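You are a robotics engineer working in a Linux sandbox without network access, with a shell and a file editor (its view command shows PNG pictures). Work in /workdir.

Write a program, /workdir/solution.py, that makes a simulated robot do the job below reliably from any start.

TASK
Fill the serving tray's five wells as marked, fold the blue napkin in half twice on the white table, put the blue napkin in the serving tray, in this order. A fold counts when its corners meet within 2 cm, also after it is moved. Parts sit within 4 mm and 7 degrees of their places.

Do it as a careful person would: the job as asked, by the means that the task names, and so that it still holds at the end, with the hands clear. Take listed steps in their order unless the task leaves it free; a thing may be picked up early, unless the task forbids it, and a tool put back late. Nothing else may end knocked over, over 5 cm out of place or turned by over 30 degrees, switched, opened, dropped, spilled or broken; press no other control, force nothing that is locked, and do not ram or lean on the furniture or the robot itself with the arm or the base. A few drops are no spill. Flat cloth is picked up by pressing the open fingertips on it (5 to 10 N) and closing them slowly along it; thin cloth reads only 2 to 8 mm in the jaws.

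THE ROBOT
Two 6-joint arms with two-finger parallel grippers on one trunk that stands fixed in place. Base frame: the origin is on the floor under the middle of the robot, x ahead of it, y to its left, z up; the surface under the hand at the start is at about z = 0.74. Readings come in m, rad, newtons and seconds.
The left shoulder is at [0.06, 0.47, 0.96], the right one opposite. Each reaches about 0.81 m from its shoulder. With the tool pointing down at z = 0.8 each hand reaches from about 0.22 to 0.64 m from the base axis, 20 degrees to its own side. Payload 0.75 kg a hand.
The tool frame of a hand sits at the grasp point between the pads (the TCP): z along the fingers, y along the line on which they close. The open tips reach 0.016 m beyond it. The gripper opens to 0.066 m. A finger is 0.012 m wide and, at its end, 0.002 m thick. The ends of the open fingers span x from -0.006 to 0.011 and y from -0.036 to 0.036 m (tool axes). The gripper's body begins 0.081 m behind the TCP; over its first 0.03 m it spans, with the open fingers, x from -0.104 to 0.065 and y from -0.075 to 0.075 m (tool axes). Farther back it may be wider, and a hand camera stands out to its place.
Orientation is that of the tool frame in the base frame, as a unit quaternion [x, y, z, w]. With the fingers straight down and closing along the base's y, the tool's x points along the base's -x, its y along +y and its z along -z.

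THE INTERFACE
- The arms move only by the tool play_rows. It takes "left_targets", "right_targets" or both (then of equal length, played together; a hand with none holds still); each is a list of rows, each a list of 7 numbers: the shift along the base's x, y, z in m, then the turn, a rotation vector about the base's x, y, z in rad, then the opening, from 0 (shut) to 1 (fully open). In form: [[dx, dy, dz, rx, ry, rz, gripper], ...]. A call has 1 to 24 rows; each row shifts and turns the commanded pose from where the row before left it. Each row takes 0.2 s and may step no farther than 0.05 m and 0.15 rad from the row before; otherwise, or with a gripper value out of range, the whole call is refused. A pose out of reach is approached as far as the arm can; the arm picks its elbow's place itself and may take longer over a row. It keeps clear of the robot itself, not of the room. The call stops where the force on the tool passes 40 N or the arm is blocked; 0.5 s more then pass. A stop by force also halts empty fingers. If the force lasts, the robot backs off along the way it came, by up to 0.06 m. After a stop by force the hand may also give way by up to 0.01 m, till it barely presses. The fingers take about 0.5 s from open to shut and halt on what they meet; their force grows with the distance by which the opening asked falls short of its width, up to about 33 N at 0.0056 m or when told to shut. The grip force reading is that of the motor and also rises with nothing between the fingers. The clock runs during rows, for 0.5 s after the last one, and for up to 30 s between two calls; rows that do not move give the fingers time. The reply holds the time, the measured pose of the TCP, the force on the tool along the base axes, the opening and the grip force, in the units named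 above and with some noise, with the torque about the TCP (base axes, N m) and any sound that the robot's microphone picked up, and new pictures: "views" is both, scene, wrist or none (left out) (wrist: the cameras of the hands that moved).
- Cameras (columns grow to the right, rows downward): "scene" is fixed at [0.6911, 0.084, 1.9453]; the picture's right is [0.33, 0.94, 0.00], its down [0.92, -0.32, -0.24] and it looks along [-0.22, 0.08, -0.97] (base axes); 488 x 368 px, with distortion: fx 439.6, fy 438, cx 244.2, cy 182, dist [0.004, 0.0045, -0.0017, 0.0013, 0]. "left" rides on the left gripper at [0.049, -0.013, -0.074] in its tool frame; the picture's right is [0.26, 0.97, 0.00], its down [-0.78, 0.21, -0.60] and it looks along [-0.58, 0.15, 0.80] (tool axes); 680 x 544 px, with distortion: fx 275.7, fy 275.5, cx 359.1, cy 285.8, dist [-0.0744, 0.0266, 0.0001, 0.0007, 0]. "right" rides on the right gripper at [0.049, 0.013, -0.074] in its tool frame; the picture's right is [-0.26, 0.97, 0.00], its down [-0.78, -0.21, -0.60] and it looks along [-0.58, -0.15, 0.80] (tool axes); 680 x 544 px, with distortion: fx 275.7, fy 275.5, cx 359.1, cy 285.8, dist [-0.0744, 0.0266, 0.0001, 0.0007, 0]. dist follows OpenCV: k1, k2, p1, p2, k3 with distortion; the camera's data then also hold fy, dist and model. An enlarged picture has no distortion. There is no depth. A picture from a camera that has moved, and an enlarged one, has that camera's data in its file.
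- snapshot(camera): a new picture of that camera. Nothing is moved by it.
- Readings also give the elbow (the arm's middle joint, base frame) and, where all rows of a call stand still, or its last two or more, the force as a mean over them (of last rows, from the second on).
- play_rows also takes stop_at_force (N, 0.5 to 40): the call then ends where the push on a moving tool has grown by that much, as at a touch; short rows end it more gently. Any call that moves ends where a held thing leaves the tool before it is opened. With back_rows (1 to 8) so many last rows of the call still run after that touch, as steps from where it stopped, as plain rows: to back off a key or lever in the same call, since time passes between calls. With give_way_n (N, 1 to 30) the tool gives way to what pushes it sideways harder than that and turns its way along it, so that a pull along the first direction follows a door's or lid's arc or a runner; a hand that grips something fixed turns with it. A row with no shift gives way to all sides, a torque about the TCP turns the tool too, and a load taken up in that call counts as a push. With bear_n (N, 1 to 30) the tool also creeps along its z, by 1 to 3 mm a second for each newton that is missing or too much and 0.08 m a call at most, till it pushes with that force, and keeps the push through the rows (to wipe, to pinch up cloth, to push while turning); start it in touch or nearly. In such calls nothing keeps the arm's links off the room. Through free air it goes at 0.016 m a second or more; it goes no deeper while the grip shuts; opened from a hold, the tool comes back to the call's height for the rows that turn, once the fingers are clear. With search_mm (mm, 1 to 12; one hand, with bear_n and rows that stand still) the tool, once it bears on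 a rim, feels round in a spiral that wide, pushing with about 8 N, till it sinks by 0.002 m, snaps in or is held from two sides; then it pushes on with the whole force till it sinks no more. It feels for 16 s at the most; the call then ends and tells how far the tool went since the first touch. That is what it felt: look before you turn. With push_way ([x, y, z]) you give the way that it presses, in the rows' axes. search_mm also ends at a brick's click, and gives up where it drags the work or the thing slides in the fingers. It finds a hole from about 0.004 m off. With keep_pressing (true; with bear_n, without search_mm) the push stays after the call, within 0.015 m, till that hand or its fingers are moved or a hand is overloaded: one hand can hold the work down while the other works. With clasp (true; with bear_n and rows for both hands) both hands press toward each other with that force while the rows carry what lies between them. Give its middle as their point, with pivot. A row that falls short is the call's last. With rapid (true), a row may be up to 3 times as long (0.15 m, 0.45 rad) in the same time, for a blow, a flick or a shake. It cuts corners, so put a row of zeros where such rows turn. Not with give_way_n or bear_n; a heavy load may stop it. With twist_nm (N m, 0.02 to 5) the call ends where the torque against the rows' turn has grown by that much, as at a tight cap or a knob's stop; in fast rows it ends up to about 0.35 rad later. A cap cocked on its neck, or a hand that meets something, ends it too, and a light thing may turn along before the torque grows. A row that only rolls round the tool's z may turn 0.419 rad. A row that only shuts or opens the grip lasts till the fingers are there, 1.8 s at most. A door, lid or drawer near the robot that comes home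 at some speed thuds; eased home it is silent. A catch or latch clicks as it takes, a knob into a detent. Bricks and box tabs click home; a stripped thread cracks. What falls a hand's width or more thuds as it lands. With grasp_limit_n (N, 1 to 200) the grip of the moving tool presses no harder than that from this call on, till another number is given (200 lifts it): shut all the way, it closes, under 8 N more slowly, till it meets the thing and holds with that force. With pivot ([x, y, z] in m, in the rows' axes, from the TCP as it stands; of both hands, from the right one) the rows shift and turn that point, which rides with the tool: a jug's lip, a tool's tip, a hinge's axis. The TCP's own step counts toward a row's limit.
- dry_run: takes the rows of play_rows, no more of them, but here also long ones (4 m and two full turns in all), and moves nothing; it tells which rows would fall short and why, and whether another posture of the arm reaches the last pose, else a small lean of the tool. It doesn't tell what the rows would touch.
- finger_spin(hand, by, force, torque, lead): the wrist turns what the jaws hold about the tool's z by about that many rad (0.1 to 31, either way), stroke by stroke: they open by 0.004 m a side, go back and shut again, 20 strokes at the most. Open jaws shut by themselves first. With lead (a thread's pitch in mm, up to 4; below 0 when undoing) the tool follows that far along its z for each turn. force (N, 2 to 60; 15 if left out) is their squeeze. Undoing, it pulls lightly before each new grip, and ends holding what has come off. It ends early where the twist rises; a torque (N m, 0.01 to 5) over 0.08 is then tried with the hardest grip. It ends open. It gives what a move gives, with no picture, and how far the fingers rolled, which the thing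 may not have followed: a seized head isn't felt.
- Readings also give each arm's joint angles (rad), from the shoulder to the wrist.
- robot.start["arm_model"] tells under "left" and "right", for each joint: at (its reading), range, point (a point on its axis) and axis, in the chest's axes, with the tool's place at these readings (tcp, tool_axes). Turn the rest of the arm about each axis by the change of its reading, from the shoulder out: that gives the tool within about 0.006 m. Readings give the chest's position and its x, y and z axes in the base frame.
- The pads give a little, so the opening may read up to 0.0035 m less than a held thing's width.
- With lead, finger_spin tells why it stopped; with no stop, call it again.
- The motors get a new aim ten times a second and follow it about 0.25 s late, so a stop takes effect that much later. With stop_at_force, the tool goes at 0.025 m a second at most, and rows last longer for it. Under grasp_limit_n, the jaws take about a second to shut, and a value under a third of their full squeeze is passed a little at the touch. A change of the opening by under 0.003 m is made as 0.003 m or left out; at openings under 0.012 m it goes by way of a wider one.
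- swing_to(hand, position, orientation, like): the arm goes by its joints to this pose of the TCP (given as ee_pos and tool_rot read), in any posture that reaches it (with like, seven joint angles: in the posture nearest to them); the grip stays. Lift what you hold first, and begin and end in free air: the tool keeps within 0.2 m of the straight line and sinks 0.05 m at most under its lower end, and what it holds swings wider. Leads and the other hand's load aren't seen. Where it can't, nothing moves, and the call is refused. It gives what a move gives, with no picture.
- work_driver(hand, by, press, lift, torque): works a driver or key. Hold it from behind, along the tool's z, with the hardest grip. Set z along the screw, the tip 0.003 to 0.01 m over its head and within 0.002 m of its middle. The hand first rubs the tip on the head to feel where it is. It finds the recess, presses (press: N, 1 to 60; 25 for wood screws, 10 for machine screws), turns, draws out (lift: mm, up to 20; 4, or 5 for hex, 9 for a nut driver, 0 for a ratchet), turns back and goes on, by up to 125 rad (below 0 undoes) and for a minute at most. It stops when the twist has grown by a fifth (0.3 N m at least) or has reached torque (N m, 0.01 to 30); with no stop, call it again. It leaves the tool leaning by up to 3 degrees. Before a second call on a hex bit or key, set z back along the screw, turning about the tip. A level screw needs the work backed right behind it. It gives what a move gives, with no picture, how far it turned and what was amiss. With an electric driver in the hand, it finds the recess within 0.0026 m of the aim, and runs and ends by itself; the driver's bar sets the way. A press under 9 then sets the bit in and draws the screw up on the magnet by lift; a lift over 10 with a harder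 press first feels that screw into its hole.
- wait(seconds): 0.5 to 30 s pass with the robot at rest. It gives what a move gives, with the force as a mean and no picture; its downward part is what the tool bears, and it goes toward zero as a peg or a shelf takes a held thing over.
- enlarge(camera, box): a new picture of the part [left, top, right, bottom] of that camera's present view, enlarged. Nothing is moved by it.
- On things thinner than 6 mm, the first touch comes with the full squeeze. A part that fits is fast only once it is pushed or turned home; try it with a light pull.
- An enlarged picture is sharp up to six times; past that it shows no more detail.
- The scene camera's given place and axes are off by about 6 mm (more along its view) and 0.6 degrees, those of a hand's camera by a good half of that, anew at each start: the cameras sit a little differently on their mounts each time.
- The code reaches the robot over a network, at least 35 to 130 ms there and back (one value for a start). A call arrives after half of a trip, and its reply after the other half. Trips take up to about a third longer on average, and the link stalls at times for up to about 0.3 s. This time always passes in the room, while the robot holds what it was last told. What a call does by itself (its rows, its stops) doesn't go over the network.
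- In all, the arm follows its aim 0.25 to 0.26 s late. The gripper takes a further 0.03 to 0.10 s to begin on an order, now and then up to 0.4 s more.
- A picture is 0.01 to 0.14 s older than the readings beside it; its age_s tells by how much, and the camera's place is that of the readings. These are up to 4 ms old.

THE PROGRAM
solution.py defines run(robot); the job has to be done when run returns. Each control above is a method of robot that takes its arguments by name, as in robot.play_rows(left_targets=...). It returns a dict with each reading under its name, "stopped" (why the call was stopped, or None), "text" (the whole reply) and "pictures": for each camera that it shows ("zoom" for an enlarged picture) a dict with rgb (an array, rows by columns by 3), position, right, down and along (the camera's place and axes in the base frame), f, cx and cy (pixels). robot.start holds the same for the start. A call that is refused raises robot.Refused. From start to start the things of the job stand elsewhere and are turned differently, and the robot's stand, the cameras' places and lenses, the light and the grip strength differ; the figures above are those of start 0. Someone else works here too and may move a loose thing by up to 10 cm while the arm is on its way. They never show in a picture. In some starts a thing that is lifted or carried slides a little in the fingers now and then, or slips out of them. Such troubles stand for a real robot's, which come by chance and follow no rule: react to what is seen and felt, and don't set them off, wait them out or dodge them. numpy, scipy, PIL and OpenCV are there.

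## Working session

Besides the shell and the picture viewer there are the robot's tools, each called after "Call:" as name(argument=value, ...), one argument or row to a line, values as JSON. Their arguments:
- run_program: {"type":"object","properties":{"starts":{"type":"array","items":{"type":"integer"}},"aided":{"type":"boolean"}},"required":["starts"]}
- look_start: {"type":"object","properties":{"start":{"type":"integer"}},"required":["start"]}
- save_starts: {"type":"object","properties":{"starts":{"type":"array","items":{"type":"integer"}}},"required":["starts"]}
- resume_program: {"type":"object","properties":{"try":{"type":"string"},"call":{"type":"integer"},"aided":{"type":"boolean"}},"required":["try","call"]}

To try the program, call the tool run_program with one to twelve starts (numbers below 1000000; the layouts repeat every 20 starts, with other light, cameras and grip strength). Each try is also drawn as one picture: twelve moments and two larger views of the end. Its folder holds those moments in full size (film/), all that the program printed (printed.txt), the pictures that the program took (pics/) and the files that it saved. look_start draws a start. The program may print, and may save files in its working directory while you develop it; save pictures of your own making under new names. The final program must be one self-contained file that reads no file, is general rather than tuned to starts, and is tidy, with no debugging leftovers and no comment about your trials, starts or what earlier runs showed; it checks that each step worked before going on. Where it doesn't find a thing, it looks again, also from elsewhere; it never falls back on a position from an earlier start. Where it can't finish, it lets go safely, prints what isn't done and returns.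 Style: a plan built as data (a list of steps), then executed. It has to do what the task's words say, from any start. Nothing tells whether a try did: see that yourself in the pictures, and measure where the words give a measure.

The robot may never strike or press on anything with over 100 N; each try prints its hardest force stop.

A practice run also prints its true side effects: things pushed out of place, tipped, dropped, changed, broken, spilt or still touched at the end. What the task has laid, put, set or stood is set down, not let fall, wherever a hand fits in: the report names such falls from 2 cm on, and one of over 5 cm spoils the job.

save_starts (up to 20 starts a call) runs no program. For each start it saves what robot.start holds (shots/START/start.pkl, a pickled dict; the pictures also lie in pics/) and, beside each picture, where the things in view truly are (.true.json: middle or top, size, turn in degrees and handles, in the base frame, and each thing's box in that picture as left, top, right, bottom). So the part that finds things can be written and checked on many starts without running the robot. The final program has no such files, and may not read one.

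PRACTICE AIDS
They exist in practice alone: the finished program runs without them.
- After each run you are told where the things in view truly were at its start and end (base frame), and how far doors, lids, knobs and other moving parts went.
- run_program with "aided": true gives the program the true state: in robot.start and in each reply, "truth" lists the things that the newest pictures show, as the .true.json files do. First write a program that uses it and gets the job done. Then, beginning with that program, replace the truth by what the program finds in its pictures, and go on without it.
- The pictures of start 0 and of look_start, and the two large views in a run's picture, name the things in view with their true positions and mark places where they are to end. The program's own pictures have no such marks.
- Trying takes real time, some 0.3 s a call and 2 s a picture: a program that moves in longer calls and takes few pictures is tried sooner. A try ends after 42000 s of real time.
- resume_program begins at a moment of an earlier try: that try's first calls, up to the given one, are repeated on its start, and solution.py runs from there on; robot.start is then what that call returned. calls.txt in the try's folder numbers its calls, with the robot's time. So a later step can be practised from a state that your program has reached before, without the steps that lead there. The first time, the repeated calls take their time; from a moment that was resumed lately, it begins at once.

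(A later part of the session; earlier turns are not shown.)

Call:
run_program(
  starts=[1,2,3,5,7,8,9,10,11,12,15,19],
  aided=true,
)

```text
start 1: the program ran to its end; ended at 136 s after 59 calls; force stops 0; side effects: none; picture: runs/032_start1/film.png
truly, at the start (base frame, m): serving tray middle [0.503, 0.396, 0.756], turned -98.0 degrees; juice glass middle [0.481, 0.313, 0.786], turned -98.0 degrees; green dip pot middle [0.393, 0.371, 0.769], turned -98.0 degrees; yellow butter pot middle [0.407, 0.47, 0.767], turned -98.0 degrees; white salt shaker middle [0.506, 0.492, 0.773], turned -98.0 degrees; black pepper shaker middle [0.494, 0.407, 0.773], turned -98.0 degrees; blue napkin middle [0.485, -0.081, 0.74], its own corners [[0.329, 0.131, 0.741], [0.28, -0.227, 0.741], [0.633, -0.286, 0.741], [0.685, 0.074, 0.741]], 100% lying open; white table top [0.52, 0.13, 0.74], turned -90.0 degrees; serving tray top [0.462, 0.402, 0.746], turned -98.0 degrees
truly, at the end (base frame, m): serving tray middle [0.503, 0.396, 0.756], turned -98.0 degrees; juice glass middle [0.481, 0.313, 0.786], turned -98.0 degrees; green dip pot middle [0.393, 0.371, 0.769], turned -98.0 degrees; yellow butter pot middle [0.407, 0.47, 0.767], turned -98.0 degrees; white salt shaker middle [0.506, 0.492, 0.773], turned -98.0 degrees; black pepper shaker middle [0.494, 0.407, 0.773], turned -98.0 degrees; blue napkin middle [0.455, 0.003, 0.749], its own corners [[0.564, -0.054, 0.741], [0.479, -0.042, 0.741], [0.492, -0.078, 0.741], [0.555, -0.054, 0.741]], 26% lying open; white table top [0.52, 0.13, 0.74], turned -90.0 degrees; serving tray top [0.462, 0.402, 0.746], turned -98.0 degrees; yellow screw cap middle [0.28, -0.493, 0.757], turned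 0.0 degrees; blue screw cap middle [0.28, -0.558, 0.757], turned 0.0 degrees; red screw cap middle [0.28, -0.428, 0.757], turned 0.0 degrees; white dripper middle [0.355, -0.501, 0.76], turned 0.0 degrees; white dripper middle [0.355, -0.453, 0.76], turned 0.0 degrees; white dripper middle [0.355, -0.549, 0.76], turned 0.0 degrees; green screw cap middle [0.28, -0.623, 0.757], turned 0.0 degrees

start 2: the program ran to its end; ended at 47 s after 19 calls; force stops 0; side effects: tt napkin is still touched; picture: runs/032_start2/film.png
truly, at the start (base frame, m): serving tray middle [0.565, 0.343, 0.756], turned -88.0 degrees; juice glass middle [0.557, 0.258, 0.786], turned -88.0 degrees; green dip pot middle [0.461, 0.3, 0.769], turned -88.0 degrees; yellow butter pot middle [0.458, 0.4, 0.767], turned -88.0 degrees; white salt shaker middle [0.552, 0.438, 0.773], turned -88.0 degrees; black pepper shaker middle [0.554, 0.353, 0.773], turned -88.0 degrees; blue napkin middle [0.442, -0.074, 0.74], its own corners [[0.27, 0.125, 0.741], [0.247, -0.237, 0.741], [0.606, -0.266, 0.741], [0.628, 0.096, 0.741]], 100% lying open; white table top [0.52, 0.13, 0.74], turned -90.0 degrees; serving tray top [0.523, 0.342, 0.746], turned -88.0 degrees
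truly, at the end (base frame, m): serving tray middle [0.565, 0.343, 0.756], turned -88.0 degrees; juice glass middle [0.557, 0.258, 0.786], turned -88.0 degrees; green dip pot middle [0.461, 0.3, 0.769], turned -88.0 degrees; yellow butter pot middle [0.458, 0.4, 0.767], turned -88.0 degrees; white salt shaker middle [0.552, 0.438, 0.773], turned -88.0 degrees; black pepper shaker middle [0.554, 0.353, 0.773], turned -88.0 degrees; blue napkin middle [0.475, -0.099, 0.742], its own corners [[0.611, 0.059, 0.741], [0.508, -0.288, 0.741], [0.506, -0.298, 0.741], [0.605, 0.052, 0.742]], 53% lying open; serving tray top [0.523, 0.342, 0.746], turned -88.0 degrees; red screw cap middle [0.28, -0.428, 0.757], turned 0.0 degrees; white dripper middle [0.355, -0.453, 0.76], turned 0.0 degrees; yellow screw cap middle [0.28, -0.493, 0.757], turned 0.0 degrees; white dripper middle [0.355, -0.501, 0.76], turned 0.0 degrees; dripper stand middle [0.355, -0.525, 0.748], turned -90.0 degrees; blue screw cap middle [0.28, -0.558, 0.757], turned 0.0 degrees; white dripper middle [0.355, -0.549, 0.76], turned 0.0 degrees; white dripper middle [0.355, -0.597, 0.76], turned 0.0 degrees

start 3: the program ran to its end; ended at 45 s after 19 calls; force stops 0; side effects: tt napkin is still touched; picture: runs/032_start3/film.png
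truly, at the start (base frame, m): serving tray middle [0.558, 0.372, 0.756], turned -77.0 degrees; juice glass middle [0.567, 0.287, 0.786], turned -77.0 degrees; green dip pot middle [0.464, 0.31, 0.769], turned -77.0 degrees; yellow butter pot middle [0.442, 0.408, 0.767], turned -77.0 degrees; white salt shaker middle [0.527, 0.463, 0.773], turned -77.0 degrees; black pepper shaker middle [0.546, 0.38, 0.773], turned -77.0 degrees; blue napkin middle [0.495, -0.02, 0.74], its own corners [[0.311, 0.169, 0.741], [0.309, -0.194, 0.741], [0.67, -0.203, 0.741], [0.672, 0.161, 0.741]], 100% lying open; white table top [0.57, 0.13, 0.74], turned -90.0 degrees; serving tray top [0.517, 0.363, 0.746], turned -77.0 degrees
truly, at the end (base frame, m): serving tray middle [0.558, 0.372, 0.756], turned -77.0 degrees; juice glass middle [0.567, 0.287, 0.786], turned -77.0 degrees; green dip pot middle [0.464, 0.31, 0.769], turned -77.0 degrees; yellow butter pot middle [0.442, 0.408, 0.767], turned -77.0 degrees; white salt shaker middle [0.527, 0.463, 0.773], turned -77.0 degrees; black pepper shaker middle [0.546, 0.38, 0.773], turned -77.0 degrees; blue napkin middle [0.463, -0.104, 0.742], its own corners [[0.586, 0.06, 0.741], [0.515, -0.291, 0.741], [0.514, -0.294, 0.742], [0.574, 0.06, 0.742]], 51% lying open; white table top [0.57, 0.13, 0.74], turned -90.0 degrees; serving tray top [0.517, 0.363, 0.746], turned -77.0 degrees; red screw cap middle [0.33, -0.428, 0.757], turned 0.0 degrees; yellow screw cap middle [0.33, -0.493, 0.757], turned 0.0 degrees; white dripper middle [0.405, -0.453, 0.76], turned 0.0 degrees; white dripper middle [0.405, -0.501, 0.76], turned 0.0 degrees; blue screw cap middle [0.33, -0.558, 0.757], turned 0.0 degrees; dripper stand middle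 [0.405, -0.525, 0.748], turned -90.0 degrees; white dripper middle [0.405, -0.549, 0.76], turned 0.0 degrees

start 5: the program ran to its end; ended at 47 s after 19 calls; force stops 0; side effects: tt napkin is still touched; picture: runs/032_start5/film.png
truly, at the start (base frame, m): serving tray middle [0.476, 0.392, 0.756], turned 81.0 degrees; juice glass middle [0.499, 0.475, 0.786], turned 81.0 degrees; green dip pot middle [0.586, 0.416, 0.769], turned 81.0 degrees; yellow butter pot middle [0.57, 0.317, 0.767], turned 81.0 degrees; white salt shaker middle [0.471, 0.297, 0.773], turned 81.0 degrees; black pepper shaker middle [0.484, 0.381, 0.773], turned 81.0 degrees; blue napkin middle [0.479, -0.053, 0.74], its own corners [[0.296, 0.136, 0.741], [0.293, -0.227, 0.741], [0.653, -0.236, 0.741], [0.656, 0.127, 0.741]], 100% lying open; white table top [0.57, 0.13, 0.74], turned -90.0 degrees; serving tray top [0.517, 0.386, 0.746], turned 81.0 degrees
truly, at the end (base frame, m): serving tray middle [0.476, 0.392, 0.756], turned 81.0 degrees; juice glass middle [0.499, 0.475, 0.786], turned 81.0 degrees; green dip pot middle [0.586, 0.416, 0.769], turned 81.0 degrees; yellow butter pot middle [0.57, 0.317, 0.767], turned 81.0 degrees; white salt shaker middle [0.471, 0.297, 0.773], turned 81.0 degrees; black pepper shaker middle [0.484, 0.381, 0.773], turned 81.0 degrees; blue napkin middle [0.464, -0.091, 0.742], its own corners [[0.587, 0.075, 0.741], [0.505, -0.275, 0.741], [0.501, -0.291, 0.741], [0.589, 0.06, 0.742]], 53% lying open; white table top [0.57, 0.13, 0.74], turned -90.0 degrees; serving tray top [0.517, 0.386, 0.746], turned 81.0 degrees; red screw cap middle [0.33, -0.428, 0.757], turned 0.0 degrees; yellow screw cap middle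 [0.33, -0.493, 0.757], turned 0.0 degrees; white dripper middle [0.405, -0.453, 0.76], turned 0.0 degrees; white dripper middle [0.405, -0.501, 0.76], turned 0.0 degrees; blue screw cap middle [0.33, -0.558, 0.757], turned 0.0 degrees; dripper stand middle [0.405, -0.525, 0.748], turned -90.0 degrees; white dripper middle [0.405, -0.549, 0.76], turned 0.0 degrees

start 7: the program ran to its end; ended at 48 s after 19 calls; force stops 0; side effects: tt napkin is still touched; picture: runs/032_start7/film.png
truly, at the start (base frame, m): serving tray middle [0.461, 0.385, 0.756], turned 177.0 degrees; juice glass middle [0.377, 0.399, 0.786], turned 177.0 degrees; green dip pot middle [0.427, 0.492, 0.769], turned 177.0 degrees; yellow butter pot middle [0.526, 0.487, 0.767], turned 177.0 degrees; white salt shaker middle [0.557, 0.39, 0.773], turned 177.0 degrees; black pepper shaker middle [0.472, 0.394, 0.773], turned 177.0 degrees; blue napkin middle [0.481, -0.078, 0.74], its own corners [[0.306, 0.119, 0.741], [0.288, -0.244, 0.741], [0.647, -0.268, 0.741], [0.665, 0.094, 0.741]], 100% lying open; white table top [0.57, 0.13, 0.74], turned -90.0 degrees; serving tray top [0.463, 0.426, 0.746], turned 177.0 degrees
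truly, at the end (base frame, m): serving tray middle [0.461, 0.385, 0.756], turned 177.0 degrees; juice glass middle [0.377, 0.399, 0.786], turned 177.0 degrees; green dip pot middle [0.427, 0.492, 0.769], turned 177.0 degrees; yellow butter pot middle [0.526, 0.487, 0.767], turned 177.0 degrees; white salt shaker middle [0.557, 0.39, 0.773], turned 177.0 degrees; black pepper shaker middle [0.472, 0.394, 0.773], turned 177.0 degrees; blue napkin middle [0.48, -0.093, 0.742], its own corners [[0.629, 0.05, 0.741], [0.495, -0.288, 0.741], [0.493, -0.291, 0.742], [0.617, 0.049, 0.742]], 51% lying open; white table top [0.57, 0.13, 0.74], turned -90.0 degrees; red screw cap middle [0.33, -0.428, 0.757], turned 0.0 degrees; yellow screw cap middle [0.33, -0.493, 0.757], turned 0.0 degrees; white dripper middle [0.405, -0.453, 0.76], turned 0.0 degrees; white dripper middle [0.405, -0.501, 0.76], turned 0.0 degrees; blue screw cap middle [0.33, -0.558, 0.757], turned 0.0 degrees; dripper stand middle [0.405, -0.525, 0.748], turned -90.0 degrees; white dripper middle [0.405, -0.549, 0.76], turned 0.0 degrees; green screw cap middle [0.33, -0.623, 0.757], turned 0.0 degrees

start 8: the program ran to its end; ended at 46 s after 19 calls; force stops 0; side effects: tt napkin is still touched; picture: runs/032_start8/film.png
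truly, at the start (base frame, m): serving tray middle [0.453, 0.354, 0.756], turned -94.0 degrees; juice glass middle [0.437, 0.27, 0.786], turned -94.0 degrees; green dip pot middle [0.346, 0.321, 0.769], turned -94.0 degrees; yellow butter pot middle [0.352, 0.421, 0.767], turned -94.0 degrees; white salt shaker middle [0.449, 0.45, 0.773], turned -94.0 degrees; black pepper shaker middle [0.444, 0.365, 0.773], turned -94.0 degrees; blue napkin middle [0.424, -0.084, 0.74], its own corners [[0.265, 0.126, 0.741], [0.219, -0.234, 0.741], [0.575, -0.287, 0.741], [0.621, 0.074, 0.741]], 100% lying open; white table top [0.52, 0.08, 0.74], turned -90.0 degrees; serving tray top [0.412, 0.357, 0.746], turned -94.0 degrees
truly, at the end (base frame, m): serving tray middle [0.453, 0.354, 0.756], turned -94.0 degrees; juice glass middle [0.437, 0.27, 0.786], turned -94.0 degrees; green dip pot middle [0.346, 0.321, 0.769], turned -94.0 degrees; yellow butter pot middle [0.352, 0.421, 0.767], turned -94.0 degrees; white salt shaker middle [0.449, 0.45, 0.773], turned -94.0 degrees; black pepper shaker middle [0.444, 0.365, 0.773], turned -94.0 degrees; blue napkin middle [0.468, -0.087, 0.742], its own corners [[0.603, 0.07, 0.741], [0.5, -0.278, 0.741], [0.496, -0.287, 0.741], [0.598, 0.061, 0.742]], 52% lying open; white table top [0.52, 0.08, 0.74], turned -90.0 degrees; serving tray top [0.412, 0.357, 0.746], turned -94.0 degrees; red screw cap middle [0.28, -0.478, 0.757], turned 0.0 degrees; white dripper middle [0.355, -0.503, 0.76], turned 0.0 degrees; yellow screw cap middle [0.28, -0.543, 0.757], turned 0.0 degrees; white dripper middle [0.355, -0.551, 0.76], turned 0.0 degrees; dripper stand middle [0.355, -0.575, 0.748], turned -90.0 degrees; blue screw cap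 middle [0.28, -0.608, 0.757], turned 0.0 degrees; white dripper middle [0.355, -0.599, 0.76], turned 0.0 degrees

start 9: the program ran to its end; ended at 44 s after 19 calls; force stops 0; side effects: tt napkin is still touched; picture: runs/032_start9/film.png
truly, at the start (base frame, m): serving tray middle [0.446, 0.347, 0.756], turned -91.0 degrees; juice glass middle [0.434, 0.262, 0.786], turned -91.0 degrees; green dip pot middle [0.34, 0.309, 0.769], turned -91.0 degrees; yellow butter pot middle [0.342, 0.409, 0.767], turned -91.0 degrees; white salt shaker middle [0.438, 0.442, 0.773], turned -91.0 degrees; black pepper shaker middle [0.436, 0.357, 0.773], turned -91.0 degrees; blue napkin middle [0.462, -0.107, 0.74], its own corners [[0.293, 0.095, 0.741], [0.264, -0.267, 0.741], [0.623, -0.302, 0.741], [0.651, 0.06, 0.741]], 100% lying open; white table top [0.52, 0.08, 0.74], turned -90.0 degrees; serving tray top [0.405, 0.348, 0.746], turned -91.0 degrees
truly, at the end (base frame, m): serving tray middle [0.446, 0.347, 0.756], turned -91.0 degrees; juice glass middle [0.434, 0.262, 0.786], turned -91.0 degrees; green dip pot middle [0.34, 0.309, 0.769], turned -91.0 degrees; white salt shaker middle [0.438, 0.442, 0.773], turned -91.0 degrees; black pepper shaker middle [0.436, 0.357, 0.773], turned -91.0 degrees; blue napkin middle [0.476, -0.1, 0.742], its own corners [[0.625, 0.042, 0.741], [0.486, -0.292, 0.741], [0.497, -0.297, 0.741], [0.593, 0.05, 0.742]], 51% lying open; white table top [0.52, 0.08, 0.74], turned -90.0 degrees; red screw cap middle [0.28, -0.478, 0.757], turned 0.0 degrees; white dripper middle [0.355, -0.503, 0.76], turned 0.0 degrees; yellow screw cap middle [0.28, -0.543, 0.757], turned 0.0 degrees; white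 dripper middle [0.355, -0.551, 0.76], turned 0.0 degrees; dripper stand middle [0.355, -0.575, 0.748], turned -90.0 degrees; blue screw cap middle [0.28, -0.608, 0.757], turned 0.0 degrees; white dripper middle [0.355, -0.599, 0.76], turned 0.0 degrees; white dripper middle [0.355, -0.647, 0.76], turned 0.0 degrees; sauce caddy middle [0.475, -0.585, 0.758], turned -90.0 degrees

start 10: the program ran to its end; ended at 46 s after 19 calls; force stops 0; side effects: tt napkin is still touched; picture: runs/032_start10/film.png
truly, at the start (base frame, m): serving tray middle [0.608, 0.373, 0.756], turned -12.0 degrees; juice glass middle [0.69, 0.347, 0.786], turned -12.0 degrees; green dip pot middle [0.627, 0.263, 0.769], turned -12.0 degrees; yellow butter pot middle [0.529, 0.283, 0.767], turned -12.0 degrees; white salt shaker middle [0.513, 0.383, 0.773], turned -12.0 degrees; black pepper shaker middle [0.597, 0.366, 0.773], turned -12.0 degrees; blue napkin middle [0.506, -0.069, 0.74], its own corners [[0.336, 0.132, 0.741], [0.309, -0.229, 0.741], [0.667, -0.263, 0.741], [0.695, 0.099, 0.741]], 100% lying open; white table top [0.57, 0.13, 0.74], turned -90.0 degrees; serving tray top [0.6, 0.333, 0.746], turned -12.0 degrees
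truly, at the end (base frame, m): serving tray middle [0.608, 0.373, 0.756], turned -12.0 degrees; juice glass middle [0.69, 0.347, 0.786], turned -12.0 degrees; green dip pot middle [0.627, 0.263, 0.769], turned -12.0 degrees; yellow butter pot middle [0.529, 0.283, 0.767], turned -12.0 degrees; white salt shaker middle [0.513, 0.383, 0.773], turned -12.0 degrees; black pepper shaker middle [0.597, 0.366, 0.773], turned -12.0 degrees; blue napkin middle [0.467, -0.107, 0.742], its own corners [[0.603, 0.049, 0.741], [0.487, -0.293, 0.741], [0.483, -0.312, 0.741], [0.617, 0.026, 0.741]], 55% lying open; white table top [0.57, 0.13, 0.74], turned -90.0 degrees; serving tray top [0.6, 0.333, 0.746], turned -12.0 degrees; red screw cap middle [0.33, -0.428, 0.757], turned 0.0 degrees; yellow screw cap middle [0.33, -0.493, 0.757], turned 0.0 degrees; white dripper middle [0.405, -0.453, 0.76], turned 0.0 degrees; white dripper middle [0.405, -0.501, 0.76], turned 0.0 degrees; blue screw cap middle [0.33, -0.558, 0.757], turned 0.0 degrees; dripper stand middle [0.405, -0.525, 0.748], turned -90.0 degrees; white dripper middle [0.405, -0.549, 0.76], turned 0.0 degrees

start 11: the program ran to its end; ended at 58 s after 24 calls; force stops 0; side effects: tt napkin is still touched; picture: runs/032_start11/film.png
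truly, at the start (base frame, m): serving tray middle [0.527, 0.384, 0.756], turned 85.0 degrees; juice glass middle [0.544, 0.468, 0.786], turned 85.0 degrees; green dip pot middle [0.635, 0.415, 0.769], turned 85.0 degrees; yellow butter pot middle [0.627, 0.316, 0.767], turned 85.0 degrees; white salt shaker middle [0.529, 0.289, 0.773], turned 85.0 degrees; black pepper shaker middle [0.536, 0.373, 0.773], turned 85.0 degrees; blue napkin middle [0.467, -0.003, 0.74], its own corners [[0.259, 0.158, 0.741], [0.308, -0.202, 0.741], [0.665, -0.159, 0.741], [0.616, 0.201, 0.741]], 100% lying open; white table top [0.52, 0.18, 0.74], turned -90.0 degrees; serving tray top [0.569, 0.381, 0.746], turned 85.0 degrees
truly, at the end (base frame, m): serving tray middle [0.527, 0.384, 0.756], turned 85.0 degrees; juice glass middle [0.544, 0.468, 0.786], turned 85.0 degrees; green dip pot middle [0.635, 0.415, 0.769], turned 85.0 degrees; yellow butter pot middle [0.627, 0.316, 0.767], turned 85.0 degrees; white salt shaker middle [0.529, 0.289, 0.773], turned 85.0 degrees; black pepper shaker middle [0.536, 0.373, 0.773], turned 85.0 degrees; blue napkin middle [0.427, -0.088, 0.747], its own corners [[0.525, 0.083, 0.791], [0.498, -0.27, 0.741], [0.497, -0.273, 0.741], [0.513, 0.075, 0.797]], 50% lying open; white table top [0.52, 0.18, 0.74], turned -90.0 degrees; serving tray top [0.569, 0.381, 0.746], turned 85.0 degrees; red screw cap middle [0.28, -0.378, 0.757], turned 0.0 degrees

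start 12: the program ran to its end; ended at 45 s after 19 calls; force stops 0; side effects: tt napkin is still touched; picture: runs/032_start12/film.png
truly, at the start (base frame, m): serving tray middle [0.477, 0.351, 0.756], turned -92.0 degrees; juice glass middle [0.464, 0.266, 0.786], turned -92.0 degrees; green dip pot middle [0.37, 0.315, 0.769], turned -92.0 degrees; yellow butter pot middle [0.374, 0.415, 0.767], turned -92.0 degrees; white salt shaker middle [0.47, 0.446, 0.773], turned -92.0 degrees; black pepper shaker middle [0.467, 0.361, 0.773], turned -92.0 degrees; blue napkin middle [0.453, -0.127, 0.74], its own corners [[0.232, 0.016, 0.741], [0.311, -0.338, 0.741], [0.664, -0.266, 0.741], [0.585, 0.088, 0.741]], 100% lying open; white table top [0.52, 0.08, 0.74], turned -90.0 degrees; serving tray top [0.435, 0.353, 0.746], turned -92.0 degrees
truly, at the end (base frame, m): serving tray middle [0.477, 0.351, 0.756], turned -92.0 degrees; juice glass middle [0.464, 0.266, 0.786], turned -92.0 degrees; yellow butter pot middle [0.374, 0.415, 0.767], turned -92.0 degrees; white salt shaker middle [0.47, 0.446, 0.773], turned -92.0 degrees; black pepper shaker middle [0.467, 0.361, 0.773], turned -92.0 degrees; blue napkin middle [0.469, -0.099, 0.742], its own corners [[0.596, 0.064, 0.741], [0.502, -0.285, 0.741], [0.497, -0.302, 0.741], [0.606, 0.045, 0.741]], 54% lying open; white table top [0.52, 0.08, 0.74], turned -90.0 degrees; serving tray top [0.435, 0.353, 0.746], turned -92.0 degrees; red screw cap middle [0.28, -0.478, 0.757], turned 0.0 degrees; white dripper middle [0.355, -0.503, 0.76], turned 0.0 degrees; yellow screw cap middle [0.28, -0.543, 0.757], turned 0.0 degrees; white dripper middle [0.355, -0.551, 0.76], turned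 0.0 degrees; dripper stand middle [0.355, -0.575, 0.748], turned -90.0 degrees; blue screw cap middle [0.28, -0.608, 0.757], turned 0.0 degrees; white dripper middle [0.355, -0.599, 0.76], turned 0.0 degrees; white dripper middle [0.355, -0.647, 0.76], turned 0.0 degrees

start 15: the program ran to its end; ended at 64 s after 24 calls; force stops 0; side effects: tt napkin is still touched; picture: runs/032_start15/film.png
truly, at the start (base frame, m): serving tray middle [0.538, 0.354, 0.756], turned 87.0 degrees; juice glass middle [0.553, 0.438, 0.786], turned 87.0 degrees; green dip pot middle [0.645, 0.388, 0.769], turned 87.0 degrees; yellow butter pot middle [0.639, 0.288, 0.767], turned 87.0 degrees; white salt shaker middle [0.543, 0.258, 0.773], turned 87.0 degrees; black pepper shaker middle [0.547, 0.343, 0.773], turned 87.0 degrees; blue napkin middle [0.495, -0.02, 0.74], its own corners [[0.311, 0.169, 0.741], [0.309, -0.194, 0.741], [0.67, -0.203, 0.741], [0.672, 0.161, 0.741]], 100% lying open; white table top [0.57, 0.13, 0.74], turned -90.0 degrees; serving tray top [0.579, 0.351, 0.746], turned 87.0 degrees
truly, at the end (base frame, m): serving tray middle [0.538, 0.354, 0.756], turned 87.0 degrees; juice glass middle [0.553, 0.438, 0.786], turned 87.0 degrees; green dip pot middle [0.645, 0.388, 0.769], turned 87.0 degrees; yellow butter pot middle [0.639, 0.288, 0.767], turned 87.0 degrees; white salt shaker middle [0.543, 0.258, 0.773], turned 87.0 degrees; black pepper shaker middle [0.547, 0.343, 0.773], turned 87.0 degrees; blue napkin middle [0.434, -0.094, 0.747], its own corners [[0.523, 0.079, 0.793], [0.512, -0.272, 0.741], [0.511, -0.276, 0.741], [0.514, 0.072, 0.796]], 50% lying open; white table top [0.57, 0.13, 0.74],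 turned -90.0 degrees; serving tray top [0.579, 0.351, 0.746], turned 87.0 degrees

start 19: the program ran to its end; ended at 144 s after 59 calls; force stops 0; side effects: none; picture: runs/032_start19/film.png
truly, at the start (base frame, m): serving tray middle [0.567, 0.369, 0.756], turned 71.0 degrees; juice glass middle [0.604, 0.446, 0.786], turned 71.0 degrees; green dip pot middle [0.679, 0.372, 0.769], turned 71.0 degrees; yellow butter pot middle [0.646, 0.278, 0.767], turned 71.0 degrees; white salt shaker middle [0.545, 0.276, 0.773], turned 71.0 degrees; black pepper shaker middle [0.573, 0.356, 0.773], turned 71.0 degrees; blue napkin middle [0.527, -0.059, 0.74], its own corners [[0.355, 0.141, 0.741], [0.331, -0.221, 0.741], [0.69, -0.252, 0.741], [0.714, 0.11, 0.741]], 100% lying open; white table top [0.57, 0.13, 0.74], turned -90.0 degrees; serving tray top [0.606, 0.356, 0.746], turned 71.0 degrees
truly, at the end (base frame, m): serving tray middle [0.567, 0.369, 0.756], turned 71.0 degrees; juice glass middle [0.604, 0.446, 0.786], turned 71.0 degrees; green dip pot middle [0.679, 0.372, 0.769], turned 71.0 degrees; yellow butter pot middle [0.646, 0.278, 0.767], turned 71.0 degrees; white salt shaker middle [0.545, 0.276, 0.773], turned 71.0 degrees; black pepper shaker middle [0.573, 0.356, 0.773], turned 71.0 degrees; blue napkin middle [0.42, 0.012, 0.752], its own corners [[0.522, -0.058, 0.741], [0.468, -0.08, 0.741], [0.484, -0.059, 0.741], [0.486, -0.082, 0.741]], 22% lying open; white table top [0.57, 0.13, 0.74], turned -90.0 degrees; serving tray top [0.606, 0.356, 0.746], turned 71.0 degrees; yellow screw cap middle [0.33, -0.493, 0.757], turned 0.0 degrees; blue screw cap middle [0.33, -0.558, 0.757], turned 0.0 degrees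; red screw cap middle [0.33, -0.428, 0.757], turned 0.0 degrees; green screw cap middle [0.33, -0.623, 0.757], turned 0.0 degrees; white dripper middle [0.405, -0.501, 0.76], turned 0.0 degrees; white dripper middle [0.405, -0.549, 0.76], turned 0.0 degrees; white dripper middle [0.405, -0.453, 0.76], turned 0.0 degrees
```

```bash
cd /workdir; for s in 1 3; do echo == $s; tail -n +9 runs/032_start$s/log.txt | cut -c1-210 | grep -v "hover" | head -$((s==1?75:30)); done
```

```text
== 1
[5] t=13.2 (23) | l [502.9  63.5 760.8] e[ 2.8 -1.9 -6.9] F[-6.  5.  6.] w45.8 | r [ 453.9 -251.   758.6] e[ 3.5  2.3 -8.9] F[-5. -3.  6.] w47.2 
    pressed left [0.7 0.3 3. ] [ 0.3 -0.1 -0. ]
    pressed right [1.  0.5 1.1] [-0.3 -0.   0.4]
[6] t=16.6 (46) | l [502.9  61.9 760.7] e[ 0.  -1.6 -0.1] F[-6.  5.  7.] w1.6 | r [ 454.8 -249.1  758.5] e[ 0.9  1.9 -0.1] F[-1. -1.  8.] w2.2 
    closed left [ 0.8 -1.4  2.9] WIDTH 1.6
    closed right [2.1 2.4 1. ] WIDTH 2.2
    NAPKIN closed [[350, 128, 741], [299, -231, 741], [616, -284, 741], [666, 76, 741]] 0.756 0.93 d03 d12 d01 d23 d02 d13 320 321 363 363 490 478
[7] t=17.9 (56) | l [505.   58.8 802.4] e[ 2.1 -3.1  1.7] F[ 2. -1. -5.] w1.6 | r [ 458.1 -246.6  800.4] e[3.2 2.6 1.9] F[ 2.  1. -4.] w2.2 
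[8] t=22.1 (75) | l [574.1  41.5 938.6] e[-1.9 -1.3  0.9] F[ 3. -3.  3.] w1.6 | r [ 578.9 -277.4  941. ] e[-0.8  1.7  2.2] F[-13.  -4.  -2.] w2.2 
    NAPKIN hanging [[591, 82, 755], [580, -279, 759], [582, -287, 760], [611, 72, 763]] 0.936 0.09 d03 d12 d01 d23 d02 d13 24 8 361 360 369 352
[9] t=25.1 (88) | l [572.7  42.9 932.7] e[ 0.5 -3.5  0.3] F[10. -5. -3.] w1.8 
[10] t=26.3 (94) | l [569.   43.9 926.1] e[-1.  -1.4 -2.5] F[ 8. -7. -4.] w1.8 
    NAPKIN swung [[577, 80, 753], [584, -279, 759], [590, -287, 760], [592, 75, 764]] 0.936 0.1 d03 d12 d01 d23 d02 d13 19 10 359 362 367 354
[11] t=30.6 (116) | l [355.1  41.9 760.9] e[-0.  -1.5 -1. ] F[ 4. -6. -4.] w1.6 | r [ 363.8 -276.6  764.9] e[ 2.3  2.4 -1. ] F[ 6.  4. -4.] w2.2 
    NAPKIN laid [[525, 87, 741], [534, -275, 741], [536, -281, 742], [517, 82, 742]] 0.763 0.52 d03 d12 d01 d23 d02 d13 9 6 362 363 368 357
[12] t=31.6 (121) | r [ 366.5 -274.3  767.6] e[ 2.5  2.4 -0.3] F[-1. -2. -4.] w20.2 
[13] t=34.9 (133) | r [ 272.5 -355.8  962. ] e[2.4 4.5 2.1] F[5. 2. 0.] w20.2 
SPREAD fold1 372 [[2, 369, 1], [-1, 3, 1], [1, -3, 2], [-7, 365, 2]] at [527, -291] top 0.763 0.53
    noses [2, 4, 5, 5, 0]
[15] t=37.1 (143) | l [367.1  30.2 777. ] e[-0.6  0.4 -1.8] F[ 2. -3.  2.] w55.2 
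AT open tip off [-1, 1, -2] corners from goal [[157, 42, 1], [152, -324, 1], [154, -330, 2], [148, 38, 2]] top 0.761 w 55.2
[16] t=41.1 (161) | l [477.2  40.7 779.3] e[-1.1 -1.3  0.5] F[-7.  6.  4.] w55.2 
AT slid tip off [-1, -1, 0] corners from goal [[45, 30, 5], [41, -334, 1], [43, -341, 2], [38, 25, 6]] top 0.765 w 55.2
[17] t=44.0 (173) | l [477.5  43.9 779. ] e[1.  0.4 0.2] F[-9.  5.  4.] w55.2 
AT round tip off [1, 1, 0] corners from goal [[47, 29, 8], [41, -334, 1], [43, -341, 2], [39, 24, 9]] top 0.759 w 55.2
[18] t=46.0 (182) | l [475.   56.  761.4] e[-0.3 -0.8 -0.4] F[ 4. -3.  1.] w2.0 
AT shut tip off [0, 0, 3] corners from goal [[44, 27, 21], [41, -334, 1], [43, -340, 2], [36, 21, 21]] top 0.767 w 2.0
AT seen tip off [-44, -27, 6] corners from goal [[0, 1, 21], [-1, -361, 1], [1, -366, 2], [-8, -5, 21]] top 0.767 w 2.0
    nose in frame [  1.5 133.8   0. ]
[20] t=49.5 (195) | r [316.3  37.6 840.2] e[0.1 0.3 1.1] F[-2. -8.  4.] w45.2 
    bearings right 121 0.95 1.4 [  2.5  -0.6  -0.9 -12.3  -0.4   0.8] [0. 0. 0.]
[21] t=50.8 (199) | r [349.9  54.8 775.4] e[5.2 1.6 1.2] F[-3. -8.  3.] w45.2 
[22] t=53.6 (211) | r [350.7  54.4 762.5] e[  5.8   1.3 -11.8] F[-1. -4.  6.] w45.2 
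    pressed right [ 5.1 -1.1  4.4] [-0.4 -0.2  0. ]
[23] t=57.0 (229) | r [357.3  45.7 762.4] e[-5.2 10.7 -0.2] F[1. 6. 5.] w2.4 
    closed right [0.1 9.7 4.5] WIDTH 2.4
    NAPKIN closed [[523, 83, 761], [519, -264, 741], [521, -269, 742], [515, 77, 761]] 0.766 0.49 d03 d12 d01 d23 d02 d13 10 5 348 347 353 342
[24] t=58.5 (238) | l [475.  58. 798.] e[ 0.4  0.8 -2.8] F[ 8. -6. -7.] w1.8 | r [360.8  39.3 794. ] e[ 1.3 -6.6 -9.8] F[ 3.  9. -6.] w2.2 
    hands 54 [-111, -3, -7] [-112.  -39.  -17.] [-67.  26.  88.]
SPREAD lifted 365 [[15, 359, 56], [-1, 3, 1], [1, -3, 2], [7, 355, 56]] at [512, -284] top 0.802 0.49
[25] t=61.0 (247) | l [475.8 146.1 941.5] e[1.2 1.3 0.7] F[ 9. -4. -4.] w1.8 | r [363.2 128.  940.9] e[ 3.8 -6.6 -2.9] F[ -5. -16.  -1.] w2.2 
    hands 52 [-110, -2, -4] [-126.  -53.   -5.] [-35.  52.  50.]
AT drawn tip off [-46, 218, 186] corners from goal [[1, 245, 202], [-3, 6, 1], [-1, 0, 2], [-6, 237, 204]] top 0.946 w 1.8
[27] t=64.5 (261) | l [487.1  -0.9 823.4] e[ 0.2 -1.2  2.5] F[-9.  9.  3.] w1.8 | r [375.9 -23.4 818.6] e[ 3.  -5.  -5.2] F[1. 1. 2.] w2.2 
    hands 52 [-109, -6, -8] [-121.  -36.    2.] [-83.  17.  98.]
    bearings left 7 0.09 0.6 [-4.1 -0.2 -0.7  2.2  6.5 -4.3] [-2.1 -0.8  0.1]
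AT low tip off [-45, 70, 68] corners from goal [[-1, 98, 83], [-3, 5, 1], [-1, -1, 2], [-9, 93, 84]] top 0.828 w 1.8
[28] t=66.7 (270) | l [489.9 -32.2 762.9] e[ 0.3  2.3 -1.8] F[-9.  9.  5.] w1.8 | r [375.4 -55.2 768.1] e[-0.2 -1.9  0.3] F[1. 1. 4.] w2.2 
    hands 52 [-113, -7, 2] [-119.  -33.    1.] [-123.   18.  137.]
AT laid tip off [-44, 39, 8] corners from goal [[0, 61, 28], [-3, 5, 1], [-1, -1, 2], [-9, 51, 33]] top 0.775 w 1.8
[29] t=68.2 (278) | r [386.8 -72.4 763.3] e[-0.7 -1.2 -4.7] F[ 3.  7. -5.] w39.6 
    NAPKIN opened [[539, -6, 768], [543, -61, 741], [546, -66, 741], [532, -18, 774]] 0.775 0.26 d03 d12 d01 d23 d02 d13 15 6 61 60 66 55
[30] t=70.0 (285) | r [386.3 -73.6 846.5] e[-1.2 -2.3 -5.5] F[ 0.  0. -4.] w39.6 
[31] t=73.3 (295) | r [ 241.  -506.3  995.6] e[ 1.2 -6.  -4.4] F[-4.  1. -4.] w39.6 
SPREAD right off 66 [[0, 57, 28], [-1, 3, 1], [1, -3, 1], [-8, 47, 34]] at [542, -75] top 0.775 0.26
[32] t=74.7 (301) | l [492.5 -47.9 779.6] e[-0.2  0.8 -0.5] F[-10.   9.   4.] w45.6 
    NAPKIN opened [[549, -61, 755], [544, -58, 741], [548, -63, 742], [542, -66, 744]] 0.774 0.27 d03 d12 d01 d23 d02 d13 14 6 15 7 13 9
[33] t=76.6 (304) | l [493.2 -49.7 860.4] e[ 0.5 -0.9 -3.7] F[-0.  2. -5.] w45.6 
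SPREAD left off 9 [[4, -3, 3], [-2, 3, 1], [2, -3, 2], [-5, -5, 3]] at [543, -72] top 0.774 0.27
[34] t=80.2 (307) | l [ 359.5  249.  1000.4] e[-0.5 -1.   0.5] F[ 7. -6.  1.] w45.6 
[35] t=84.0 (309) | l [240.9 559.2 999.5] e[ 0.8 -0.8 -0.4] F[-3. -2. -2.] w45.6 
KIND 0.04
SPREAD before low 9 [[4, -3, 3], [-2, 3, 1], [2, -3, 2], [-4, -5, 3]] at [543, -72] top 0.774 0.27
    stack [447, -1] [191, 187]
[37] t=88.0 (312) | l [435.   79.7 851.1] e[-3.   1.7  0.3] F[-9. 10.  0.] w57.6 
    bearings left 75 0.84 1.7 [ 0.  -1.2  2.4 -0.9 -2.5 -0.5] [0. 0. 0.]
[38] t=89.3 (313) | l [436.1  77.3 780.9] e[ 0.3 -2.9  3. ] F[ 1. -3.  3.] w57.6 
[39] t=92.5 (321) | l [434.4  79.5 761.8] e[ -1.5  -0.6 -16.1] F[-4.  4.  6.] w57.6 
    pressed left [-3.7  1.8  5.9] [ 0.7  0.9 -0.1]
[40] t=95.9 (339) | l [444.9  58.1 761.5] e[ 5.9  7.2 -0.4] F[-5.  7.  7.] w2.6 
    closed left [2.  9.  5.6] WIDTH 2.6
    NAPKIN closed [[560, -60, 742], [552, -56, 741], [556, -60, 742], [550, -63, 743]] 0.771 0.24 d03 d12 d01 d23 d02 d13 10 6 9 7 4 8
[41] t=97.8 (351) | l [440.1  65.7 829. ] e[-2.3 -7.3  3.1] F[ 12. -12.  -3.] w2.6 
SPREAD up 10 [[6, -2, 2], [-1, 3, 1], [1, -3, 2], [-4, -6, 3]] at [540, -38] top 0.829 0.21
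[43] t=100.5 (364) | l [436.7 108.9 771.5] e[ 0.8 -3.5  3.6] F[ 0. -2.  3.] w2.6 
== 3
[5] t=13.1 (23) | l [484.7 124.1 757.8] e[ 1.1  0.3 -9.4] F[-2.  1.  6.] w45.8 | r [ 485.5 -190.6  757.5] e[ 2.8  2.6 -9.9] F[-8. -5.  6.] w45.8 
    pressed left [-1.3  2.5  0.3] [ 0.1  0.2 -0. ]
    pressed right [ 0.   0.9 -0. ] [-0.1  0.4 -0. ]
[6] t=16.5 (49) | l [485.8 124.6 757.7] e[ 1.1  0.5 -0.1] F[ 4. -3.  7.] w2.1 | r [ 488.2 -190.   757.2] e[ 2.7  0.5 -0.3] F[2. 1. 9.] w2.3 
    closed left [-0.2  3.   0.2] WIDTH 2.1
    closed right [ 2.9  1.5 -0.3] WIDTH 2.3
    NAPKIN closed [[330, 169, 741], [331, -194, 741], [652, -199, 741], [648, 164, 741]] 0.756 0.93 d03 d12 d01 d23 d02 d13 318 321 363 363 489 478
[7] t=17.7 (57) | l [486.8 125.6 798.4] e[1.  0.9 1. ] F[ 1. -2. -4.] w1.8 | r [ 487.7 -188.   797.4] e[-0.4  2.   0.4] F[-0.  0. -5.] w2.3 
[8] t=21.9 (78) | l [573.8  38.1 937.9] e[ 0.5 -1.7  0.7] F[-0.  1.  2.] w1.8 | r [ 577.6 -278.5  940.8] e[-1.2 -0.2  2.2] F[-13.  -5.  -2.] w2.3 
    NAPKIN hanging [[589, 79, 759], [580, -282, 758], [585, -288, 761], [594, 73, 769]] 0.938 0.08 d03 d12 d01 d23 d02 d13 13 8 361 361 367 355
[9] t=24.8 (91) | l [571.9  42.  932.7] e[ 0.4 -1.6 -0.9] F[10. -7. -4.] w1.8 
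[10] t=26.0 (96) | l [569.2  41.9 925.5] e[-1.  -0.8 -3.5] F[ 8. -6. -5.] w1.8 
    NAPKIN swung [[591, 76, 753], [582, -285, 759], [590, -290, 762], [597, 71, 769]] 0.938 0.1 d03 d12 d01 d23 d02 d13 18 10 361 361 366 356
[11] t=30.1 (116) | l [355.1  44.4 759. ] e[ 0.4  0.7 -2.8] F[ 4. -7. -6.] w1.8 | r [ 360.8 -276.4  765.6] e[-0.3  2.1 -0.2] F[ 5.  3. -4.] w2.3 
    NAPKIN laid [[527, 85, 741], [531, -278, 741], [531, -281, 742], [513, 81, 742]] 0.763 0.51 d03 d12 d01 d23 d02 d13 15 3 363 362 366 359
[12] t=31.1 (120) | r [ 361.7 -273.8  769. ] e[0.7 2.7 0.4] F[-2. -1. -4.] w20.2 
[13] t=34.3 (132) | r [ 270.6 -357.4  961.7] e[0.7 2.4 1.8] F[5. 3. 1.] w20.2 
SPREAD fold1 367 [[3, 365, 1], [0, 2, 1], [0, -2, 2], [-11, 362, 2]] at [524, -289] top 0.757 0.51
    noses [0, 2, 3, 3, -1]
[15] t=36.4 (141) | l [369.7  34.6 779.8] e[ 1.1  1.6 -0.9] F[ 1. -1.  3.] w55.2 
AT open tip off [1, 2, -1] corners from goal [[153, 38, 1], [149, -326, 1], [149, -329, 2], [140, 35, 2]] top 0.769 w 55.2
[16] t=40.3 (157) | l [474.4  44.5 780.9] e[ 0.1 -0.5  0.1] F[-6.  5.  3.] w55.2 
AT slid tip off [1, 0, 0] corners from goal [[105, 1, 1], [29, -351, 1], [29, -354, 2], [91, 1, 2]] top 0.778 w 55.2
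[17] t=43.0 (167) | l [471.7  46.7 781.4] e[-0.5  0.5  0.6] F[-7.  4.  3.] w55.2 
AT round tip off [0, 1, 1] corners from goal [[106, 0, 1], [29, -351, 1], [29, -354, 2], [92, 0, 2]] top 0.767 w 55.2
[18] t=45.0 (177) | l [470.7  58.9 760.7] e[-0.3 -0.6 -1.1] F[ 1. -1.  2.] w2.1 
AT shut tip off [0, 0, 0] corners from goal [[106, 0, 1], [29, -351, 1], [28, -354, 2], [94, 1, 2]] top 0.765 w 2.1
TROUBLE the napkin's top layer does not lie flat
```

```bash
cd /workdir && grep -n "^AT\|^\[1[2-9]\]\|^\[2[0-2]\]" runs/025_start3/log.txt | cut -c1-200 | head -30; grep -n "def pan\b" -A8 dev/*.py | head -12 | cut -c1-200; sed -n '36,75p' dev/optb.py | cut -c1-230
```

```text
31:[12] t=32.0 (499) | l [348.4  41.8 768.4] F[ 2.4 -4.9 -1. ] T[ 6.  9. -7.] w1.6 | r [ 359.9 -278.7  775.6] F[ 4.8  5.5 -4.4] T[-4. 11.  6.] w1.8 
34:[13] t=33.0 (521) | r [ 356.9 -278.5  774.6] F[0.9 2.5 2.8] T[0. 3. 7.] w1.8 
35:[14] t=34.0 (543) | r [ 355.9 -279.   774.5] F[0.5 1.6 1.8] T[ 6. -8. -4.] w19.8 
36:[15] t=37.5 (626) | r [ 298.2 -399.6  974.3] F[ 4.   1.9 -1.9] T[ 6. -6.  7.] w19.8 
40:AT laid tip off [0. 0. 0.] corners [[150, -38, 1], [151, 323, 1], [151, 325, 2], [135, -36, 2]] top 0.766 w 1.6
42:[17] t=39.8 (678) | l [368.6  27.9 782.1] F[ 1.4 -0.7  3.5] T[16.  5. -8.] w54.7 
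43:AT open tip off [ 3.  -1.6  4.5] corners [[139, -45, 1], [139, 316, 1], [140, 318, 2], [125, -43, 2]] top 0.776 w 54.7
44:[18] t=41.5 (718) | l [367.9  29.3 774.7] F[-1.5  2.6  6.7] T[37. 27. -6.] w54.3 
45:AT down tip off [ 2.4 -2.9 -2.7] corners [[140, -44, 1], [139, 318, 1], [140, 320, 2], [125, -42, 2]] top 0.774 w 54.3
46:[19] t=43.6 (753) | l [391.7  43.5 775.1] F[-3.4  3.4  5.3] T[-1. -6.  2.] w54.5 
47:AT turned tip off [-4.1  0.3  1.3] corners [[127, -27, 1], [114, 332, 1], [115, 335, 2], [113, -25, 2]] top 0.773 w 54.5
48:[20] t=46.5 (790) | l [452.2  47.9 775.1] F[-7.6  4.2  6.3] T[-7. -5.  1.] w54.5 
49:AT slid tip off [-9.7  4.3  3.5] corners [[66, -23, 1], [54, 335, 1], [55, 338, 2], [53, -21, 3]] top 0.762 w 54.5
50:[21] t=47.9 (811) | l [451.9  49.3 775.3] F[-7.6  5.1  6.9] T[21.  9. 11.] w54.5 
51:AT round tip off [-9.3  3.5  3.8] corners [[67, -22, 1], [54, 336, 1], [55, 339, 2], [53, -20, 2]] top 0.759 w 54.5
52:[22] t=50.0 (835) | l [452.6  64.2 758.5] F[ 5.6 -3.5 -0.2] T[ 7. -1.  3.] w2.1 
53:AT shut tip off [ 7.2 -4.   3. ] corners [[57, -22, 4], [46, 339, 1], [48, 342, 2], [45, -19, 6]] top 0.761 w 2.1
71:AT laid tip off [ 4.5  0.4 16.8] corners [[51, -15, 46], [47, 23, 1], [48, 26, 2], [39, 0, 46]] top 0.786 w 2.1
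dev/optb.py:1:def pan(tip, way, lean, opening):
dev/optb.py-2-    return dustpan(None, tip, way, np.radians(lean), opening)
dev/optb.py-3-
dev/optb.py-4-def first_fold(body, v):
dev/optb.py-5-    """hangs the napkin by the middles of its side edges and lays it down doubled; the left hand ends with its lower finger under it"""
dev/optb.py-6-    L, R = body.left, body.right
dev/optb.py-7-    park(body, (L, R), 0.8); c = look(body, "start"); w = Weave(c); map_truth(c)
dev/optb.py-8-    pts = {L: apply(w.frame, w.at(0, HALF_SIDE - v["inset"])), R: apply(w.frame, w.at(0, 0.018 - HALF_SIDE))}
dev/optb.py-9-    across = heading(pts[R] - pts[L]); spots = {}
    way = L.wrist_way(L.angles_for(over, -1), wrist, tips[cross:])
    body.play({L: way + way[-1:], R: rights[cross:]}, views="both"); note("wrist", np.degrees(L.angles)); nap("laid")
    if L.angles[4] > 0: raise Trouble("wrist did not bend over")
    R.aim = R.reading; L.aim = L.reading
    def release():
        body.move({R: at(back(0, 0.012, roll))[R]}, step=0.02, rest=1); R.aim = R.reading; body.grip({R: 0.02})
        body.move({R: [at(f)[R] for f in (back(-0.022, 0.018, roll / 2), back(-0.03, 0.05), back(-0.02, 0.1))] + [pose([0.30, -0.40, 0.98], pointing_down(0.8))]}, step=0.025)
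    if v["pin"] != "hold": release()
    return c, w, release

def slide(body, v, release):
    L, R = body.left, body.right; w, lean, first = v["opening"], v["lean"], np.radians(v["first"])
    c = look(body, "fold1", TABLE_Z + 0.0035, table_points((0.26, -0.36), (0.6, 0.14))); frame, sides = c.box(); across, inward = frame[:3, 0], -frame[:3, 1]; axes = np.array([across, inward, UP]); spread("fold1", inward)
    start = rear_tip(L); state("laid", L, start, axes)
    side = border(c.outline, frame[:3, 3] + 0.045 * across, -inward, 0.02); far = ((c.outline[(c.outline - side) @ inward < 0.05] - side) @ across).max()
    goal = side + (far - v["from"]) * across + v["depth"] * inward; note("side", 1e3 * side, "goal from start", 1e3 * axes @ (goal - start))
    if v["pin"] == "press":
        spot = side + 0.19 * inward + 0.0 * across; t = tip_at(spot, pointing_down(np.pi / 2 + heading(across))); t = R.leaning(t, t[:3, 1], 0.012)
        body.move({R: [R.leaning(raised(t, 0.08)), raised(t, 0.016)]}, {R: 0.05}); R.aim = R.reading
        body.grip({R: 0.05}, rows=8, bear_n=3, push_way=DOWN, keep_pressing=True)
    ahead = level(first); low = start * [1, 1, 0] + UP * (TABLE_Z + 0.006) + v["advance"] * ahead
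    widths = np.linspace(0.0, w, 6)[1:]
    tools = [pan(start + (low - start) * x / w, first, 44 + (lean - 44) * (x / w) ** 2, x) for x in widths]
    body.play({L: [L.reading_for(t) for t in tools + tools[-1:]]}, {L: [0.0] + list(np.maximum(widths, 0.013))}, views="wrist"); state("open", L, low, axes); L.aim = L.reading
    body.grip({L: w}, rows=6, bear_n=2, push_way=DOWN, views="wrist"); state("down", L, low, axes)
    here = rear_tip(L); floor = here[2]; plough = heading(across) - np.radians(v["plough"])
    def low(p): return p * [1, 1, 0] + UP * (floor + v["rise"])
    turned = here + 0.3 * (goal - here) + 0.7 * inward * ((goal - here) @ inward) * 0.5
    glide(body, L, [pan(low(here + s * (turned - here)), first + s * (plough - first), lean, w) for s in np.linspace(0, 1, 6)[1:]], v["slide"]); state("turned", L, turned, axes)
    glide(body, L, [pan(low(turned + s * (goal - turned)), plough, lean, w) for s in (0.5, 1)], v["slide"]); state("slid", L, goal, axes)
    if v["grip"] != v["plough"]:
        more = np.radians(v["plough"] - v["grip"])
        glide(body, L, [pan(low(goal), plough + s * more, lean, w) for s in np.linspace(0, 1, 1 + abs(v["grip"] - v["plough"]) // 4)[1:]], 0.01); plough += more; state("round", L, goal, axes)
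    L.aim = L.reading
    spot = rear_tip(L); widths = list(np.linspace(w, 0.013, 5)[1:]) + [0.0] * 3; shares = [0.3, 0.55, 0.8, 1, 1, 1, 1]
    tools = [pan(spot + UP * max(0.002, floor + 0.009 - spot[2]) * s, plough, lean + s * (47 - lean), x) for s, x in zip(shares, widths)]
    body.play({L: [L.reading_for(t) @ pose([0.001 * (i % 2), 0, 0]) for i, t in enumerate(tools)]}, {L: widths}, views="wrist"); state("shut", L, spot, axes)
    if v["pin"] == "hold": release()
    if v["pin"] == "press": body.move({R: [R.leaning(raised(R.tool, 0.09)), pose([0.30, -0.40, 0.98], pointing_down(0.8))]})
    return c, Hold(L, rear_tip(L) * [1, 1, 0] + UP * TABLE_Z, across, inward, np.radians(v["grip"]))
```

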